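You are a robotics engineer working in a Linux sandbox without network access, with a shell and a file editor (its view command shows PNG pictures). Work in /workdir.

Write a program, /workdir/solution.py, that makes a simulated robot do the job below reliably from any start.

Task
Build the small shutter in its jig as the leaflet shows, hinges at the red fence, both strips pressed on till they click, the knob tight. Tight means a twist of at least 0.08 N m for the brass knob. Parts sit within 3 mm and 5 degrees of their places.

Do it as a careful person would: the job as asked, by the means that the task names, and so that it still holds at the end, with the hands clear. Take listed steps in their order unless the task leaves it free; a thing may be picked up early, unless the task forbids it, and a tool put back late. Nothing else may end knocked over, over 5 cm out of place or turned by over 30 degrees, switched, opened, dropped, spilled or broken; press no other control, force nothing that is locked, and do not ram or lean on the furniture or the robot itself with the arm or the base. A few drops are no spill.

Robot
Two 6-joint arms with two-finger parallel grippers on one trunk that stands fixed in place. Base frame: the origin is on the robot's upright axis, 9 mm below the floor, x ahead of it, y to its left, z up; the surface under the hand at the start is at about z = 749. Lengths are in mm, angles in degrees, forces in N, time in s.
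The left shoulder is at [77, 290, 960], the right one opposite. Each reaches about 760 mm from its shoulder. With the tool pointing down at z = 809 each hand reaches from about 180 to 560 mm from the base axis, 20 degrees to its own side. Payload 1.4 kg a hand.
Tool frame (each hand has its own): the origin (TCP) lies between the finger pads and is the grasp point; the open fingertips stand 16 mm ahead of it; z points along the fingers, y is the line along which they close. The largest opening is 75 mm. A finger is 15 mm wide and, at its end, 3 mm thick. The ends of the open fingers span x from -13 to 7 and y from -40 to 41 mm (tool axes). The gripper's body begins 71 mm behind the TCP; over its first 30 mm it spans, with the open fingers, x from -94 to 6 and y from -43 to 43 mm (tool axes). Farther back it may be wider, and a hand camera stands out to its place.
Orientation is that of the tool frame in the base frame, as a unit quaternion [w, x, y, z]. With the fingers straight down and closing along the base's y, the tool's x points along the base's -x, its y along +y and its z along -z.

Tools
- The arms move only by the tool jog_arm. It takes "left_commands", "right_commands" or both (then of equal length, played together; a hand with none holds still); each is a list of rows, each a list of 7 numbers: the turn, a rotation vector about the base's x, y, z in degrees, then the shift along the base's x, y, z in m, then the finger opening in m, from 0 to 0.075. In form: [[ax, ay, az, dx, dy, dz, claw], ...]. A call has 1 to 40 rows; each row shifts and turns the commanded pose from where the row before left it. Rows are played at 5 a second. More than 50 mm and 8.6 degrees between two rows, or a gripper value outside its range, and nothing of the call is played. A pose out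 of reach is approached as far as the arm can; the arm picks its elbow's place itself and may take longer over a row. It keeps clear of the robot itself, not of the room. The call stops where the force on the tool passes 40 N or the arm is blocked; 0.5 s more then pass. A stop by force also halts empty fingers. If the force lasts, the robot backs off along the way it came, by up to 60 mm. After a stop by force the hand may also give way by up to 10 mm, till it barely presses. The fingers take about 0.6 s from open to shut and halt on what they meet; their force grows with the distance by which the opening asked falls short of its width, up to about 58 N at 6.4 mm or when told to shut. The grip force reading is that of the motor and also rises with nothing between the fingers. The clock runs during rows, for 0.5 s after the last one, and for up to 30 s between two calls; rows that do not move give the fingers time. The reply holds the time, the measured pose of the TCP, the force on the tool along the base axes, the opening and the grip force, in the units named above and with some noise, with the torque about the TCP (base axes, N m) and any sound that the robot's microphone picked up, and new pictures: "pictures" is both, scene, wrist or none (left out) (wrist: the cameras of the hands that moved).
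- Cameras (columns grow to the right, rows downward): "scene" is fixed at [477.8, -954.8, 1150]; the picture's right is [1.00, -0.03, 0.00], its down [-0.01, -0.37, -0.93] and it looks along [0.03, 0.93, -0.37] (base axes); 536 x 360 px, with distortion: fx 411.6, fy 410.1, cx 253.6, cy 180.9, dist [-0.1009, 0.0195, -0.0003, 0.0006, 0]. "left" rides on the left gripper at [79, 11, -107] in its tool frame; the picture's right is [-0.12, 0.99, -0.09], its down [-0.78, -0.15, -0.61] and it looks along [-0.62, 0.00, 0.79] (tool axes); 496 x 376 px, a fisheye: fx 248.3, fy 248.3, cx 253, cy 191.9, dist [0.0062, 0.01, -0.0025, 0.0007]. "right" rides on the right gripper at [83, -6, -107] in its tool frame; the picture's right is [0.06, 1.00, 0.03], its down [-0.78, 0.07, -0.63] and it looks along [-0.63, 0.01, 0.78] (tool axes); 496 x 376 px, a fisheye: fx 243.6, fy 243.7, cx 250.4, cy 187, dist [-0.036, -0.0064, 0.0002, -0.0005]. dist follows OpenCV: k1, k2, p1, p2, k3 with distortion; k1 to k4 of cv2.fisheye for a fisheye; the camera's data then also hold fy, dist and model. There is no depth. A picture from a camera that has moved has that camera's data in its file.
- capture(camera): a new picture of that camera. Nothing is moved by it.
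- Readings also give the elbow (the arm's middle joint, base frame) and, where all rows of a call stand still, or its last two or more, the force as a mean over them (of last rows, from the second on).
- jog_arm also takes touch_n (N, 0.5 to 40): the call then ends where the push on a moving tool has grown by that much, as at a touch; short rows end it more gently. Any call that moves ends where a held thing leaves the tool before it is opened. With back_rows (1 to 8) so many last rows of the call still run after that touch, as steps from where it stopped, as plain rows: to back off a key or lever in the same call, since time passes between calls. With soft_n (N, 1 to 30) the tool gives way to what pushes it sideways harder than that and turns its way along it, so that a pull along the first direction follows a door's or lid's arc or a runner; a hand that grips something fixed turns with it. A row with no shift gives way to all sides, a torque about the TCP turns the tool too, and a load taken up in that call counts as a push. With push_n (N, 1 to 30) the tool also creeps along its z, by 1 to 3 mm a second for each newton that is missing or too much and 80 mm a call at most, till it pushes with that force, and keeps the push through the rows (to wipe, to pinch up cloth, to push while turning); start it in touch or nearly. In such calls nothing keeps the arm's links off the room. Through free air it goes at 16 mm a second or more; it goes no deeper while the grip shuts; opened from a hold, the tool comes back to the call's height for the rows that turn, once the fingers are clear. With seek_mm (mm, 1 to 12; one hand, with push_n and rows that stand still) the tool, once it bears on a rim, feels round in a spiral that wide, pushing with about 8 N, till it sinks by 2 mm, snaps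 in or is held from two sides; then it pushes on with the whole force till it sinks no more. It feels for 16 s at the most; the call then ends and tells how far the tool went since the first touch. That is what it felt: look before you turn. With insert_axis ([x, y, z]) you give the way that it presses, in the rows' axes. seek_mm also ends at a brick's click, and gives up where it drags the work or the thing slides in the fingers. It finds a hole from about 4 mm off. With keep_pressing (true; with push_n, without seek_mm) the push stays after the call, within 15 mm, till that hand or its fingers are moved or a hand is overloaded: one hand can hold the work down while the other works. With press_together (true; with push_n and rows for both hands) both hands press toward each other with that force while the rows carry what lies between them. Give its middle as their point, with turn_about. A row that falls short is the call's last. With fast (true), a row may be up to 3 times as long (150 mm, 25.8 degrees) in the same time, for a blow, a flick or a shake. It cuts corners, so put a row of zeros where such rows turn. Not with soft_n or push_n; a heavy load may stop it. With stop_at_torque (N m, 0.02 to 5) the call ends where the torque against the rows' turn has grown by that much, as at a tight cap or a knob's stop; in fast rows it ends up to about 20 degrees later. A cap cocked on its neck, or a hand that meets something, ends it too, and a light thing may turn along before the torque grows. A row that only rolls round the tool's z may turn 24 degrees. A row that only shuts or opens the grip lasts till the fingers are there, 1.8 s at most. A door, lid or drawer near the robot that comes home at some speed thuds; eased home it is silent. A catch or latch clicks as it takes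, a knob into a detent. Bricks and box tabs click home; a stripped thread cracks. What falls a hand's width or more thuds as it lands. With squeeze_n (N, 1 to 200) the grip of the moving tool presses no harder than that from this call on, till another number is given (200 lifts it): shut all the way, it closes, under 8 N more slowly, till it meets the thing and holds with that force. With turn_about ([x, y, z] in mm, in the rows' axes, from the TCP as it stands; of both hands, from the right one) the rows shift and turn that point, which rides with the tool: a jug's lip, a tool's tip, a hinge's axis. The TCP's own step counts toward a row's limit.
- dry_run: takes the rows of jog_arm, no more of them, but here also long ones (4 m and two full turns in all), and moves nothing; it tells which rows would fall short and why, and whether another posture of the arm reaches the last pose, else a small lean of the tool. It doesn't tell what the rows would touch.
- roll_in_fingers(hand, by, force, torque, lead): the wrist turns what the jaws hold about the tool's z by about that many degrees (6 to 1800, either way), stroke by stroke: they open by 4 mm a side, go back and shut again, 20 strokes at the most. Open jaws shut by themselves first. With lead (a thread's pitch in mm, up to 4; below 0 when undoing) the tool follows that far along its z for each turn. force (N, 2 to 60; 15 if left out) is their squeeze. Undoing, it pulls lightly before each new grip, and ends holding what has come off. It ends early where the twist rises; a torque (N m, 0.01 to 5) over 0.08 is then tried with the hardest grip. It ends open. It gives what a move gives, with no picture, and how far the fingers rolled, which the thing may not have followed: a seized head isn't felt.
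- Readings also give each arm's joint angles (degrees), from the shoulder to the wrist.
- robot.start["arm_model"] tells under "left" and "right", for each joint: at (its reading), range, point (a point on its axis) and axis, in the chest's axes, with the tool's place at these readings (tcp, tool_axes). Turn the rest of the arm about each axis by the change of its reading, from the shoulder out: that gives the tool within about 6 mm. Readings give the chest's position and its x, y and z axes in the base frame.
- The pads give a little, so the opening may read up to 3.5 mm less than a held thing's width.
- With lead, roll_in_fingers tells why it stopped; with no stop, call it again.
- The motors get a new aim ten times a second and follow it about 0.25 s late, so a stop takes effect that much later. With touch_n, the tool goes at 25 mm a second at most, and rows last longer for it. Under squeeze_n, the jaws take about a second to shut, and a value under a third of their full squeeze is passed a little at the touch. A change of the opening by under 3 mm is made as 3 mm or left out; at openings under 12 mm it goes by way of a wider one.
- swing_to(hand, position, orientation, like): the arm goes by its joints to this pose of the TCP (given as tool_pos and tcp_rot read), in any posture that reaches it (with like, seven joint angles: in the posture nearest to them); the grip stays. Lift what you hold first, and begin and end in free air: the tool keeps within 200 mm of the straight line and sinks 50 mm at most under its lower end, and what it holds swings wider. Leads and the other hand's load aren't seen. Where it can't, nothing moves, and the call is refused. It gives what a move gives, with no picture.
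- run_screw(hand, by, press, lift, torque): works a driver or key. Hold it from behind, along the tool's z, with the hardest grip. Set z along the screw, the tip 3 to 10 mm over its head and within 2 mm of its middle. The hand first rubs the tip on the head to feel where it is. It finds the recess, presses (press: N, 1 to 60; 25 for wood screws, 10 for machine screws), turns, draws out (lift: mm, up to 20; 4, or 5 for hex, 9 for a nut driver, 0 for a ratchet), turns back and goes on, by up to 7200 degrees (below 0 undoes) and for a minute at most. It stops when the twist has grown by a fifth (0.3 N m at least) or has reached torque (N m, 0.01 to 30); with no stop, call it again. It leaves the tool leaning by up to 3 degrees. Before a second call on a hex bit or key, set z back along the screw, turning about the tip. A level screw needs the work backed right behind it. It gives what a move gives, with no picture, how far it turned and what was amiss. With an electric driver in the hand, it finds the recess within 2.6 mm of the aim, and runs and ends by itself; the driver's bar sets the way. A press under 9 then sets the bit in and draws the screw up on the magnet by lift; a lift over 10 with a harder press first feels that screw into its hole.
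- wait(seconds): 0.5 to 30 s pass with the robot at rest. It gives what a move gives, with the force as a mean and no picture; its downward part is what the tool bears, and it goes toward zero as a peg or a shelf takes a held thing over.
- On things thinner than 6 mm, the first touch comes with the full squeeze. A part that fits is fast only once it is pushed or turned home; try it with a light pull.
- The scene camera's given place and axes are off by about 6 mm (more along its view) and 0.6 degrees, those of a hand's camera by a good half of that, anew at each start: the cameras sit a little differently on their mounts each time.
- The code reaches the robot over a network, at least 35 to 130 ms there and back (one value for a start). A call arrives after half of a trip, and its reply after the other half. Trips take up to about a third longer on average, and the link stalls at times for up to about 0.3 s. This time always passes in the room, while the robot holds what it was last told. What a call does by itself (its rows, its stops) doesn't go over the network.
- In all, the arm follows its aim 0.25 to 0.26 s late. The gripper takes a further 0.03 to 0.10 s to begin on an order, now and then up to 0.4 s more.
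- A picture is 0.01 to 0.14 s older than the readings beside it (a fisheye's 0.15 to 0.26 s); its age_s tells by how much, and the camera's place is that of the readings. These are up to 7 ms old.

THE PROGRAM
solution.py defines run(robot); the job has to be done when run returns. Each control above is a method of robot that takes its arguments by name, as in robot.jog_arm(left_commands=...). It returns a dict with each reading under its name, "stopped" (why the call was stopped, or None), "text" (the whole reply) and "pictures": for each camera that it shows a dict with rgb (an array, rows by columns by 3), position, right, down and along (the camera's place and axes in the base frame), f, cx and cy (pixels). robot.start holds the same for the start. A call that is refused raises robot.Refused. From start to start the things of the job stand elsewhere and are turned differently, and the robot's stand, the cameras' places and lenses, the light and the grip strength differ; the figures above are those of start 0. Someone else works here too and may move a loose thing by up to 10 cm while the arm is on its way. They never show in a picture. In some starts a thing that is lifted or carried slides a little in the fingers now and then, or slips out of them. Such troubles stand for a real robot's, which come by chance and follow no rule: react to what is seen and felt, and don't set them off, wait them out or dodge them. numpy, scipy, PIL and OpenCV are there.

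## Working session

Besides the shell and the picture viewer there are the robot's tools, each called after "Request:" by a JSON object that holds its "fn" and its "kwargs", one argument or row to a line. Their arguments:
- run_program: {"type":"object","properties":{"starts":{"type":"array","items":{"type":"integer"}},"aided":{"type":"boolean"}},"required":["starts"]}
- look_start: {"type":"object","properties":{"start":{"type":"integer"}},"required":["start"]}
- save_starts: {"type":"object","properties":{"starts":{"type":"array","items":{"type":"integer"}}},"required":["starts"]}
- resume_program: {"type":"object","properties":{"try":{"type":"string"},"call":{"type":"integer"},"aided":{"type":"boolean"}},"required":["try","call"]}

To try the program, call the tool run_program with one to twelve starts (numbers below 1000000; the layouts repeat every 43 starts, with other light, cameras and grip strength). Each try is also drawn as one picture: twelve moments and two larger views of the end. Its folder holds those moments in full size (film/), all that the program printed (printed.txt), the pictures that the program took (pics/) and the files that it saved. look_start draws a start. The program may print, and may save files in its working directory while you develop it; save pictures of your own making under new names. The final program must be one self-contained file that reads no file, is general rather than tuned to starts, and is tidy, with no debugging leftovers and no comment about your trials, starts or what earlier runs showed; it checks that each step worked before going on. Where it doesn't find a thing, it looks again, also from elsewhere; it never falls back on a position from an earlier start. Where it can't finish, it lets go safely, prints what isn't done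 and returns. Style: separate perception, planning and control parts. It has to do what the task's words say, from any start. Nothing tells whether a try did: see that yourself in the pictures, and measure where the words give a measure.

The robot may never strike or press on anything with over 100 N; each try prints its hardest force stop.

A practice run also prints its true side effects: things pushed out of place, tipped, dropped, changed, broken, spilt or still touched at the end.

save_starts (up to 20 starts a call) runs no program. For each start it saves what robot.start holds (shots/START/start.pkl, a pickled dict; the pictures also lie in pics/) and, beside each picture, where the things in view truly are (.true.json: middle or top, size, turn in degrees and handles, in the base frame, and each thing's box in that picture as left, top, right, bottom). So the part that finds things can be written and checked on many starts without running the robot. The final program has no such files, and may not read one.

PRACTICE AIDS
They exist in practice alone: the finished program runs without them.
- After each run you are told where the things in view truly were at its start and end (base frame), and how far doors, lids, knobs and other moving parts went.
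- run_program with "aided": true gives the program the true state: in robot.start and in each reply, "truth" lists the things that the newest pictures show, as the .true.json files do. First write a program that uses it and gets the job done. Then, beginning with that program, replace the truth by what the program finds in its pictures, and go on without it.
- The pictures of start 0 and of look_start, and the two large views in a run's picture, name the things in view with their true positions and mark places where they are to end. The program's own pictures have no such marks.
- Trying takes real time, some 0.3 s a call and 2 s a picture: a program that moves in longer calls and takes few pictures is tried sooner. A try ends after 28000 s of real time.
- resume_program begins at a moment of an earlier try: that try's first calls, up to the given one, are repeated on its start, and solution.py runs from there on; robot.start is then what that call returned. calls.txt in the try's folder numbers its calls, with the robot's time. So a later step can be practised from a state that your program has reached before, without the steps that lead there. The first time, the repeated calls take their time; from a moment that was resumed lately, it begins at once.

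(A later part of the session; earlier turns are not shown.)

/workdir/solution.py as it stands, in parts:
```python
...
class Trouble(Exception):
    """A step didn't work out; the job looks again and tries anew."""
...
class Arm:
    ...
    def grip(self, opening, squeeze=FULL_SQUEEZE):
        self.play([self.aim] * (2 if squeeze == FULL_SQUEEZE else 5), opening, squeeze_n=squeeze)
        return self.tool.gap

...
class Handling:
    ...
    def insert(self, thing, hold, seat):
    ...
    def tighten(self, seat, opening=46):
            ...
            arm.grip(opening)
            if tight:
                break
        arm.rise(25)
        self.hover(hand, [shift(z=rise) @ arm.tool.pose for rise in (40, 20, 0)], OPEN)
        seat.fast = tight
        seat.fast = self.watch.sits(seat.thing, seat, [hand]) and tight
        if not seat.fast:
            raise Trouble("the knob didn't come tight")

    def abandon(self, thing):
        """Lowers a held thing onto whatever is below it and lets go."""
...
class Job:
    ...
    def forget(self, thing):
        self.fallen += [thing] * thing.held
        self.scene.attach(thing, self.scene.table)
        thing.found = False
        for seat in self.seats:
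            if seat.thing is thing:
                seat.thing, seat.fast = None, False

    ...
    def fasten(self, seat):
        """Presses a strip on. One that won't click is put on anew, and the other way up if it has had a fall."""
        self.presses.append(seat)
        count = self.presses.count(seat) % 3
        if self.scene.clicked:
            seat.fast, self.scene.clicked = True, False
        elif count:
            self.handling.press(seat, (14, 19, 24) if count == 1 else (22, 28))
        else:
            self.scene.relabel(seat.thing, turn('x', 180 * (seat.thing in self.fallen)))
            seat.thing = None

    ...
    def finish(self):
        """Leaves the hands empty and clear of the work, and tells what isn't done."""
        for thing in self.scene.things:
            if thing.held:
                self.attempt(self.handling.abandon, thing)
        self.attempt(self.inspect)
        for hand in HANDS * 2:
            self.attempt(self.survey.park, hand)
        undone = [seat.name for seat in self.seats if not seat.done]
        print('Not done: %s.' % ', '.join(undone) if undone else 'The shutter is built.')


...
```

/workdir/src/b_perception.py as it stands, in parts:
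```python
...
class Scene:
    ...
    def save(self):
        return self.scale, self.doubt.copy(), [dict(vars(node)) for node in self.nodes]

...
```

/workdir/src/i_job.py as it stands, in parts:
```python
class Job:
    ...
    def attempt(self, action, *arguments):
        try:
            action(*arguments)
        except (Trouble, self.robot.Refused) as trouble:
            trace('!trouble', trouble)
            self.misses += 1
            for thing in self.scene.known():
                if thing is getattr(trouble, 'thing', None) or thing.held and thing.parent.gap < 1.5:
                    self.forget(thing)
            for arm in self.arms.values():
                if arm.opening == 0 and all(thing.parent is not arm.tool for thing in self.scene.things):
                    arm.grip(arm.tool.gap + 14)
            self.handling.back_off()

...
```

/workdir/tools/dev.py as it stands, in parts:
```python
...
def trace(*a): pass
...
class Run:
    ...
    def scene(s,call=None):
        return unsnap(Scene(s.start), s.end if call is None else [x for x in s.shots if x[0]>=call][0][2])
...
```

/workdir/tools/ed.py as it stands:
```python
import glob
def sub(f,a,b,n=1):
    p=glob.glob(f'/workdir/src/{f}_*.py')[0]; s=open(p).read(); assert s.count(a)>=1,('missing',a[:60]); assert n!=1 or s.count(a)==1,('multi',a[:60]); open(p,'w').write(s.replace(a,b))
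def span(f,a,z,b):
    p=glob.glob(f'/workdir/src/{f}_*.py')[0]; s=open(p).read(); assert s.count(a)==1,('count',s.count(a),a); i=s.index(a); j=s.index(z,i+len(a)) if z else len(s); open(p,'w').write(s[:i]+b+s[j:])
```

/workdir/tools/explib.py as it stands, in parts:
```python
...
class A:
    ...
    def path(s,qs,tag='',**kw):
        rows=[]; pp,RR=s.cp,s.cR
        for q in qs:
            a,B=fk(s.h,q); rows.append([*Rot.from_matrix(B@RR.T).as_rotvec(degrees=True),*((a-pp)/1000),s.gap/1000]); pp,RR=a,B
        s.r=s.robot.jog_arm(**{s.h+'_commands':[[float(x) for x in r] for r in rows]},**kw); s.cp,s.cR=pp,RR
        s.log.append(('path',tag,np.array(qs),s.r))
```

```bash
cd /workdir && cat src/f_control.py && cat tools/build.py && for d in runs/049_*; do echo $d $(ls $d/pics | wc -l) $(ls $d/pics | grep png | tail -4 | tr '\n' ' ') $(cut -d' ' -f4- $d/calls.txt | sort | uniq -c | tr -s ' ' | tr '\n' ';'); done
```

```text
# ======================================================================================================================
# Control: moving soft arms with sticky joints
# ======================================================================================================================

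LAG = np.array([0.3, 0.85, 0.5, 0.25, 0.38, 0.36])
SHAKE = LAG * [1, 1, -1, 1, 1, 1]
STIFFNESS = np.radians([80, 80, 80, 11, 11, 11])
FULL_SQUEEZE = 200
FADING = np.linspace(1.8, 0.6, 8) * (-1) ** np.arange(8)


class Trouble(Exception):
    """A step didn't work out; the job looks again and tries anew."""


class Lost(Trouble):
    """A thing isn't where it was believed to be."""

    def __init__(self, thing):
        super().__init__("the %s isn't where it should be" % thing.kind)
        self.thing = thing


class Arm:
    """Moves one arm. Its aim is the posture that it would come to rest in if its joints had no friction."""

    def __init__(self, robot, scene, hand):
        self.robot, self.scene, self.hand, self.tool = robot, scene, hand, scene.tools[hand]
        self.aim, self.opening, self.reply = self.tool.joints, OPEN, robot.start

    def take(self, reply):
        self.reply = reply
        self.scene.hear(reply.get('heard'))
        for hand, tool in self.scene.tools.items():
            tool.follow(read_joints(hand, reply), reply[hand + '_finger_gap'])

    def rows(self, postures):
        """Rows for jog_arm that lead through the postures, each with the posture that it ends in."""
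        rows, last = [], self.aim
        for joints in postures:
            before, after = forward(self.hand, last), forward(self.hand, joints)
            step = np.r_[to_twist(after @ inv(before))[3:], (after - before)[:3, 3] / 1000]
            parts = int(max(norm(step[:3]) / 8.3, norm(step[3:]) / 0.048)) + 1
            row = [*map(float, step / parts), float(self.opening / 1000)]
            rows += [(row, reached) for reached in np.linspace(last, joints, parts + 1)[1:]]
            last = joints
        return rows

    def play(self, postures, opening=None, **options):
        """Commands the postures one after the other. Tells whether the arm went through them all."""
        self.opening = self.opening if opening is None else min(opening, OPEN)
        rows = self.rows(postures)
        for first in range(0, len(rows), 40):
            commands, reached = zip(*rows[first:first + 40])
            self.take(self.robot.jog_arm(**{self.hand + '_commands': list(commands)}, **options))
            self.aim = reached[-1]
            if self.reply['stopped'] or any('out of reach' in key for key in self.reply):
                trace('stopped', self.hand, self.reply['stopped'], {k: v for k, v in self.reply.items() if 'reach' in k})
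                self.aim = self.tool.joints
                return False
        return True

    def travel(self, route, opening=None):
        """Follows a route through free air and waits till the arm is at rest."""
        if route is None:
            raise Trouble('no free way for the %s arm' % self.hand)
        stops = [self.aim, *route]
        postures = [joints for pair in zip(stops, stops[1:]) for joints in between(self.hand, *pair, 32, 7)]
        if not self.play(postures + postures[-1:] * 2, opening):
            raise Trouble('the %s arm was stopped on its way' % self.hand)
        self.aim = np.clip(self.aim, self.tool.joints - LAG - 1.2, self.tool.joints + LAG + 1.2)

    def shake(self, goal, opening=None):
        """Moves to a posture and shakes the joints loose there with a fading to and fro."""
        shaken = [goal + SHAKE * share for share in FADING]
        if not self.play(between(self.hand, self.aim, goal, 12, 5) + shaken + [goal], opening):
            raise Trouble('the %s arm met something' % self.hand)

    def settle(self, pose, sideways=1.0, upward=3.0, opening=None):
        """Brings the tool to a pose in free air, within the tolerances if it can, and learns from what it misses by."""
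        goal = self.reaching(pose)
        wanted = forward(self.hand, goal)
        for gain in (0.45, 0.35, 0.3, 0.3):
            self.shake(goal, opening)
            self.aim = goal + gain * (self.tool.joints - goal)
            reached = forward(self.hand, self.tool.joints)
            off, turned = (reached - wanted)[:3, 3], to_twist(reached @ inv(wanted))[5]
            trace('settle', self.hand, goal[2].round(), off, turned)
            if norm([*off[:2], 2 * turned]) < sideways and abs(off[2]) < upward:
                return

    def reaching(self, pose, slack=2.5):
        joints = self.tool.joints_for(pose)
        if joint_room(joints) < -slack:
            raise Trouble('out of reach of the %s arm' % self.hand)
        return joints

    def strain(self, joints, force):
        """How far past a posture the joints have to be told to go for the fingertips to press with a force in N."""
        frames = joint_frames(self.hand, joints)
        rates = (adjoint(shift(*-apply(frames[6], [0, 0, FINGERTIP]))) @ joint_twists(frames))[:3]
        return np.degrees(rates.T @ force) / 1000 / STIFFNESS

    def glide(self, *poses, stride=3.0, force=(0, 0, 0)):
        """Moves the tool straight through the poses, its joints kept loose and commanded ahead of their lag."""
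        postures, last = [], self.tool.joints
        for start, pose in zip((self.tool.pose, *poses), poses):
            way, goal = to_twist(inv(start) @ pose), self.reaching(pose)
            count = int(max(norm(way[:3]), 2 * norm(way[3:])) / stride) + 2
            ahead, last = LAG * np.clip((goal - last) / 0.25, -1, 1), goal
            postures += [self.reaching(start @ from_twist(way * share), 6) + 0.5 * ahead
                         for share in np.sin(np.linspace(0, np.pi / 2, count + 1)[1:]) ** 2]
        postures = [joints + 0.7 * SHAKE * (-1) ** k for k, joints in enumerate(postures + [last + 0.3 * ahead] * 2)]
        return self.play([joints + self.strain(joints, force) for joints in postures + [last]])

    def bear(self, joints, forces):
        """Presses at a posture with one force after the other, the joints kept loose. Gives the tool's place."""
        ahead = LAG * np.clip(self.strain(joints, [0, 0, -10]), -1, 1) * [0, 1, 1, 0, 0, 0]
        shakes = np.outer([*(-1) ** np.arange(len(forces) - 1), 0], SHAKE)
        self.play([joints + (ahead + shake) / 2 + self.strain(joints, force) for shake, force in zip(shakes, forces)])
        return self.tool.pose[:3, 3]

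    def feel_in(self, pose, rows=74):
        """Bears down lightly at a pose while a growing sideways force goes round, so that a peg finds its hole.

        Tells whether the tool is then held from both sides.
        """
        joints, down = self.reaching(pose), np.array([0, 0, -3.0])
        across = 2.4 * turn('z', joints[0])[:3, 1]
        growing = np.linspace(across / 8 + 0.4 * down, across + down, rows)
        around = (turn('z', 57 * np.arange(-rows, 0))[:, :3, :3] @ growing[..., None])[..., 0]
        ends = self.bear(joints, [*around, *[down + across] * 6]), self.bear(joints, [down, *[down - across] * 6])
        middle = self.bear(joints, [down] * 5)
        trace('felt', joints[2].round(), norm(np.subtract(*ends)[:2]), *[end - pose[:3, 3] for end in (*ends, middle)])
        return norm(np.subtract(*ends)[:2]) < 10 and norm((middle - pose[:3, 3])[:2]) < 7

    def rise(self, height, up=(0, 0, 1)):
        """Lifts the tool, and also draws it inward where the arm is too short for that."""
        inward = unit((SHOULDER[self.hand] - self.tool.pose[:3, 3]) * [1, 1, 0])
        for pose in shift(*np.outer(inward, [0, 10, 25, 50, -15])) @ shift(*np.multiply(up, height)) @ self.tool.pose:
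            if joint_room(self.tool.joints_for(pose)) > min(joint_room(self.tool.joints) - 1, 0):
                return self.glide(pose, stride=8)

    def push(self, force, rows=4):
        """Leans on what the hand or its load touches with a force in N, and lets up again. Gives the force read."""
        rest = self.tool.joints
        strain, rising = self.strain(rest, force), np.linspace(0, 1, int(norm(force) / 3) + 2)[1:]
        self.play([rest + strain * share for share in rising] + [rest + strain + SHAKE * (-1) ** k for k in range(rows)]
                  + [rest + strain])
        felt = np.array(self.reply[self.hand + '_contact_force'])
        trace('pushed', force, felt, self.tool.joints - rest)
        self.play(list(np.linspace(self.aim, self.tool.joints, len(rising) // 2 + 2)[1:]))
        return felt

    def twist(self, poses):
        """Turns what the hand holds through the poses, bearing down lightly. Gives the torque read against the turn."""
        self.play([joints + self.strain(joints, [0, 0, -2]) for joints in map(self.reaching, poses)])
        return self.reply[self.hand + '_wrist_torque'][2]

    def grip(self, opening, squeeze=FULL_SQUEEZE):
        self.play([self.aim] * (2 if squeeze == FULL_SQUEEZE else 5), opening, squeeze_n=squeeze)
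        return self.tool.gap

    def look(self):
        tools = self.scene.tools.items()
        return View(self.hand, self.robot.capture(camera=self.hand)['pictures'][self.hand],
                    {hand: tool.joints for hand, tool in tools}, {hand: tool.gap for hand, tool in tools})
"""build.py [exp.py|final]"""
import sys,glob,ast,re
src=''.join(open(f).read() for f in sorted(glob.glob('/workdir/src/[a-x]_*.py')))
arg=sys.argv[1] if len(sys.argv)>1 else None
if arg=='final':
    lines=src.split('\n'); drop=set()
    for n in ast.walk(ast.parse(src)):
        if isinstance(n,ast.Expr) and isinstance(n.value,ast.Call) and getattr(n.value.func,'id','')=='trace': drop|=set(range(n.lineno-1,n.end_lineno))
    src='\n'.join(l for k,l in enumerate(lines) if k not in drop)
    assert 'trace' not in src
else:
    if arg: src+='\n\n'+open(arg).read()
    src+=open('/workdir/tools/devhooks.py').read()
compile(src,'solution.py','exec')
open('/workdir/solution.py','w').write(src); print(len(src.split('\n')),'lines')
runs/049_start2000 410 619_left.png 740_left.png 742_left.png 745_right.png 202 capture; 486 jog_arm;
runs/049_start2003 436 657_right.png 793_right.png 795_left.png 798_right.png 215 capture; 525 jog_arm;
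runs/049_start2007 422 650_left.png 773_left.png 775_left.png 778_right.png 208 capture; 512 jog_arm;
runs/049_start2011 442 648_right.png 760_right.png 762_left.png 765_right.png 218 capture; 491 jog_arm;
runs/049_start2014 410 610_right.png 761_right.png 763_left.png 766_right.png 202 capture; 505 jog_arm;
runs/049_start2018 522 804_right.png 930_right.png 932_left.png 935_right.png 258 capture; 616 jog_arm;
runs/049_start2021 492 729_left.png 846_left.png 848_left.png 851_right.png 243 capture; 549 jog_arm;
runs/049_start2025 472 678_right.png 828_right.png 830_left.png 833_right.png 233 capture; 542 jog_arm;
runs/049_start2029 472 759_left.png 894_left.png 896_left.png 899_right.png 233 capture; 604 jog_arm;
runs/049_start2032 402 645_left.png 785_left.png 787_left.png 791_right.png 198 capture; 533 jog_arm;
runs/049_start2036 434 653_right.png 781_right.png 783_left.png 786_right.png 214 capture; 513 jog_arm;
runs/049_start2040 388 593_left.png 723_left.png 725_left.png 729_right.png 191 capture; 481 jog_arm;
```

```bash
cd /workdir && cat > tools/ends.py <<'EOF'
"""ends.py RUNNO: the program's last close picture of each try, side by side"""
import sys,glob
from PIL import Image, ImageDraw
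ds=sorted(glob.glob('/workdir/runs/%s_*'%sys.argv[1])); k=int(sys.argv[2]) if len(sys.argv)>2 else -1
W,H=496,376
im=Image.new('RGB',(W*4,H*((len(ds)+3)//4)))
for i,d in enumerate(ds):
    ps=sorted(glob.glob(d+'/pics/*.png'),key=lambda p:int(p.split('/')[-1].split('_')[0]))
    p=Image.open(ps[k]).convert('RGB').resize((W,H)); ImageDraw.Draw(p).text((4,4),d.split('/')[-1],fill=(255,255,0))
    im.paste(p,(W*(i%4),H*(i//4)))
im.save('/workdir/view/o.png')
EOF
rm -f view/o.png; python3 tools/ends.py 049 && grep -n "def hear" -A14 src/b_perception.py && grep -n "class Seat" -A45 src/e_transfer.py | head -80
```

```text
256:    def hear(self, sounds):
257-        """Notes whether a part has clicked home and not come off again."""
258-        for sound in re.findall('snap|click|pop', str(sounds)):
259-            self.clicked = sound != 'pop'
260-
261-    # ---- the filter
262-
263-    def enrol(self, node, spread):
264-        block = slice(len(self.doubt), len(self.doubt) + len(spread))
265-        self.doubt = np.pad(self.doubt, (0, len(spread)))
266-        self.doubt[block, block] = np.diag(np.square(spread))
267-        self.nodes.append(node)
268-        return block
269-
270-    def nudge(self, change):
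33:class Seat:
34-    """A part's place in the jig. The part goes in against its own z and is guided over the given depth.
35-
36-    It may come in rolled about its length by one of the leans, and then falls level when it is let go.
37-    A slat's seat may have a relay: another slot of the same step, where one hand can leave the slat for the other.
38-    """
39-    HOVER = 7.0
40-
41-    def __init__(self, scene, name, kind, pose, depth, leans=(0,)):
42-        self.scene, self.name, self.kind, self.depth, self.leans = scene, name, kind, depth, np.array(leans)
43-        self.nominal, self.thing, self.fast, self.relay = shift(z=JIG_FLOOR) @ pose, None, False, None
44-
45-    @property
46-    def local(self):
47-        return shift(*self.nominal[:3, 3] * (self.scene.scale - 1)) @ self.nominal
48-
49-    @property
50-    def pose(self):
51-        return self.scene.jig.pose @ self.local
52-
53-    @property
54-    def resting(self):
55-        """The part's pose in the jig; the knob stands higher till it is screwed down."""
56-        return self.local @ shift(z=KNOB_THREAD * (self.kind == 'knob' and not self.fast))
57-
58-    @property
59-    def pegged(self):
60-        return self.kind.endswith(('rail', 'strip', 'knob'))
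61-
62-    @property
63-    def done(self):
64-        return bool(self.thing) and (self.fast or not self.kind.endswith(('strip', 'knob')))
65-
66-    def holds(self, thing, pose):
67-        """Whether a part at this pose sits in the seat. A slat has play in its slots, and a strip may not be down yet."""
68-        allowed = (3, 3.5, 5) if self.kind == 'slat' else (2.5, 2.5, 4.2 if 'strip' in self.kind else 2.5)
69-        return (np.abs(end_offsets(thing, self.scene.jig.pose @ self.resting, pose)) < allowed).all()
70-
71-    def way_in(self, lean):
72-        """The part's poses against the seat, from where it is lined up to where it is let go."""
73-        leaning = rolled(SHAPES[self.kind].half, lean)
74-        if self.kind != 'slat':
75-            return [shift(z=self.depth + self.HOVER) @ leaning, inv(self.local) @ self.resting @ leaning]
76-        last = 13 + abs(lean) / 4
77-        one_end_first = (3.5, 42, -5), (3.5, 29, -5), (-4.5, 28, -5), (-4.5, last + 1, -2), (0, last, 0)
78-        return [turn('x', SLOT_LEAN - SLAT_LEAN) @ shift(x, 0, z) @ leaning @ turn('y', pitch)
```

View /workdir/view/o.png

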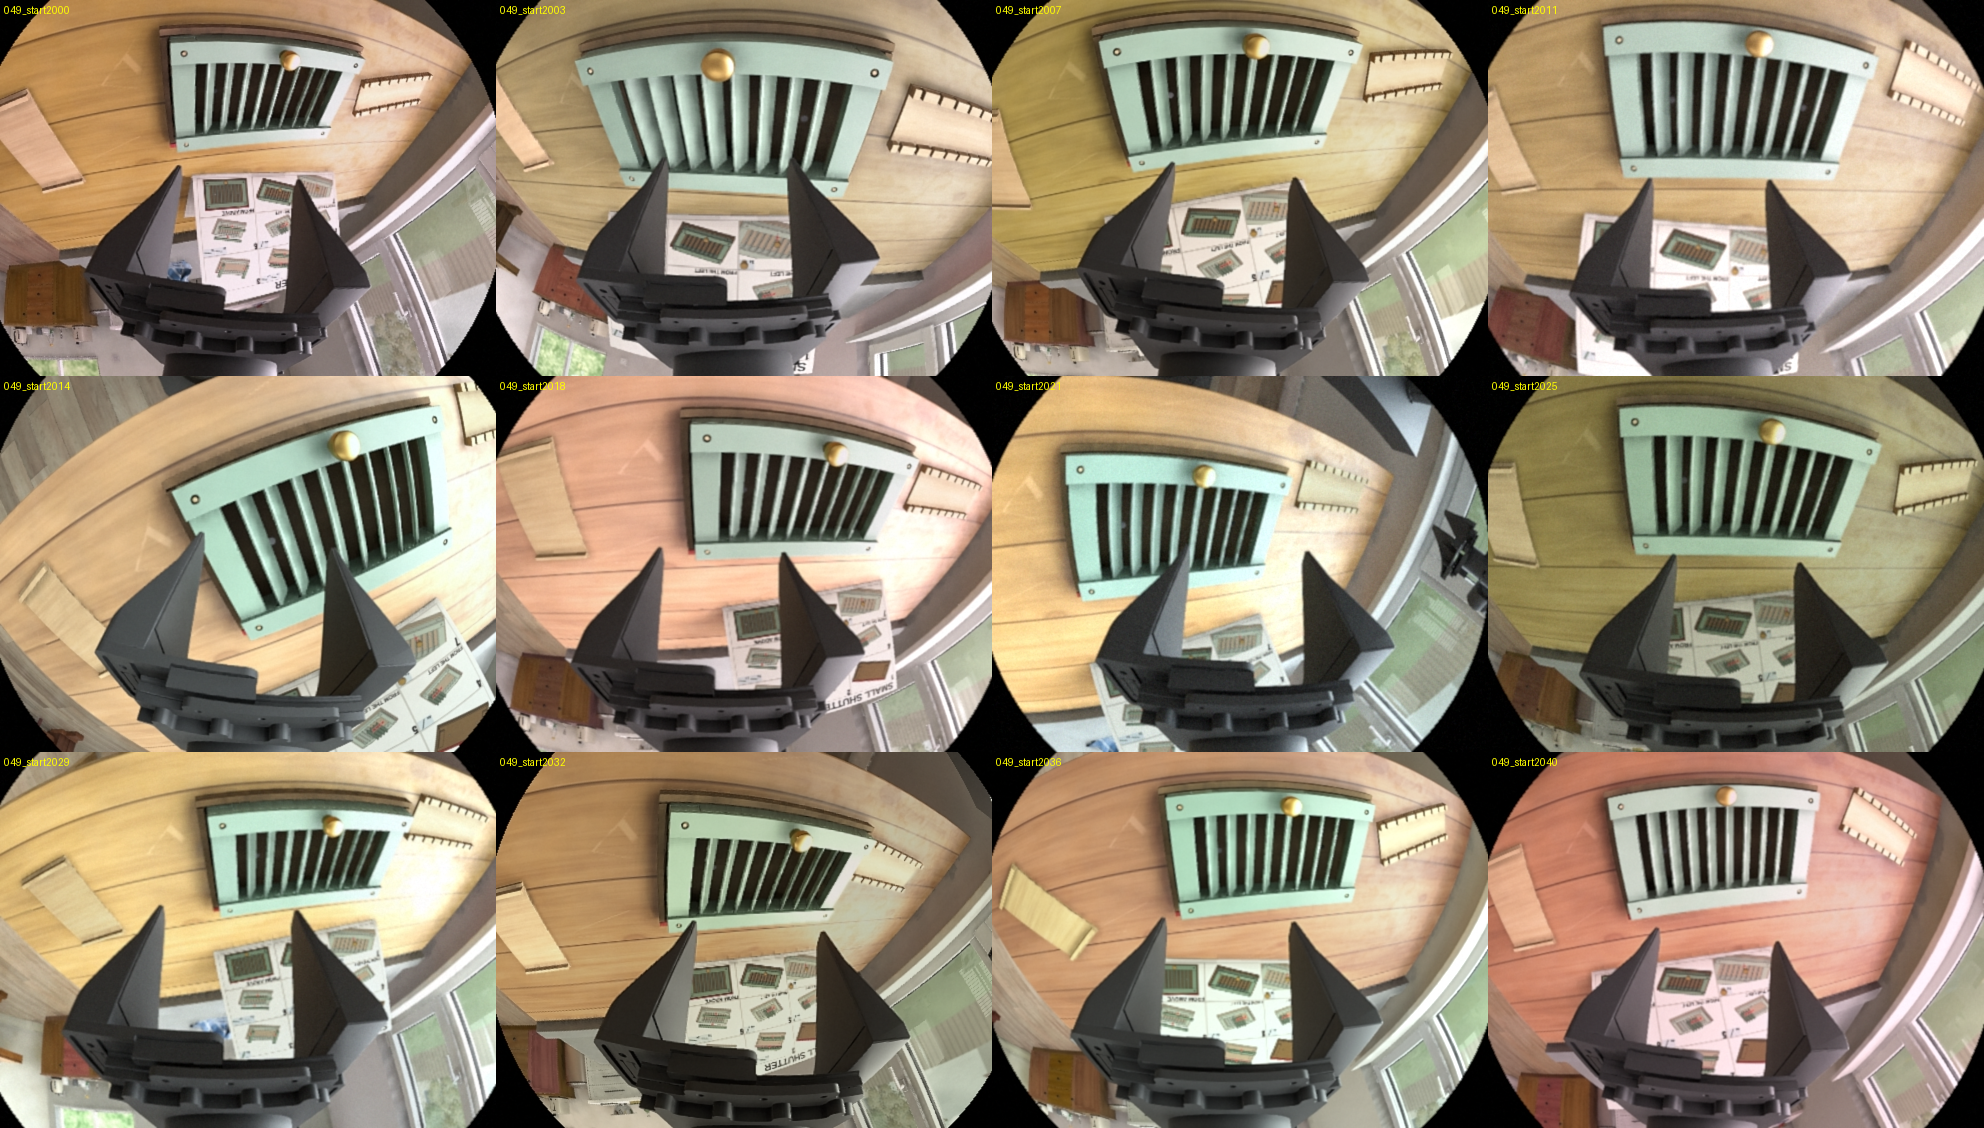

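```bash
cd /workdir && python3 - <<'EOF'
import sys; sys.path.insert(0,'tools')
from ed import *
sub('i',"""            trace('!trouble', trouble)
""","""            trace('!trouble', trouble)
            print('Setback: %s.' % trouble)
""")
sub('i',"""        self.fallen += [thing] * thing.held
""","""        if thing.held:
            print('The %s has slipped from the grip.' % thing.kind)
            self.fallen.append(thing)
""")
sub('i',"""            seat.fast, self.scene.clicked = True, False
""","""            seat.fast, self.scene.clicked = True, False
            print('The %s has clicked home.' % seat.name)
""")
sub('h',"""            raise Trouble("the knob didn't come tight")
""","""            raise Trouble("the knob didn't come tight")
        print('The knob is tight: it bears %.2f N m.' % twist)
""")
EOF
python3 tools/lint.py && diff solution.py runs/049_start2018/solution.py; sed -n 1,24p solution.py; grep -n "open(\|import \|truth\|pickle\|trace" solution.py
```

```text
2930 lines
widths Counter({115: 62, 120: 47, 125: 6})
comment 21 # Geometry: poses, the arms' kinematics and the shapes of things
comment 232 # The kit at its nominal size. Long parts lie along their x. The jig's y points to the red fence.
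comment 379 # Perception: pictures, one filter for the places of things and the errors of the arms, and finding things
comment 636 # ---- the filter
comment 708 # ---- what a picture should show
comment 795 # ---- fitting it to the picture
comment 1358 # Planning: free ways, places to look from, grasps, and how a part gets to its seat
comment 1364 # The bench's front part and the window at its left end, in the frame of the jig, which is screwed to the bench.
comment 2107 # Control: moving soft arms with sticky joints
comment 2272 # The job: getting to know the bench, then part after part
unused def run
big outline 50
2742d2741
<         print('The knob is tight: it bears %.2f N m.' % twist)
2793d2791
<             print('Setback: %s.' % trouble)
2804,2806c2802
<         if thing.held:
<             print('The %s has slipped from the grip.' % thing.kind)
<             self.fallen.append(thing)
---
>         self.fallen += [thing] * thing.held
2877d2872
<             print('The %s has clicked home.' % seat.name)
"""Builds the small shutter in its jig: stiles, cross rails, slats, strips, knob.

Parts of this file: geometry, perception, planning, control, and the job itself.
Lengths are in mm and angles in degrees. A pose is a 4 x 4 matrix, a twist is a shift and a rotation vector.
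"""
import copy
import itertools
import re
from types import SimpleNamespace

import cv2
import numpy as np
from scipy.spatial import ConvexHull
from scipy.spatial.transform import Rotation

HANDS = ('left', 'right')
OTHER = {'left': 'right', 'right': 'left'}
OPEN = 75.0

# ======================================================================================================================
# Geometry: poses, the arms' kinematics and the shapes of things
# ======================================================================================================================


6:import copy
7:import itertools
8:import re
9:from types import SimpleNamespace
11:import cv2
12:import numpy as np
13:from scipy.spatial import ConvexHull
14:from scipy.spatial.transform import Rotation
```

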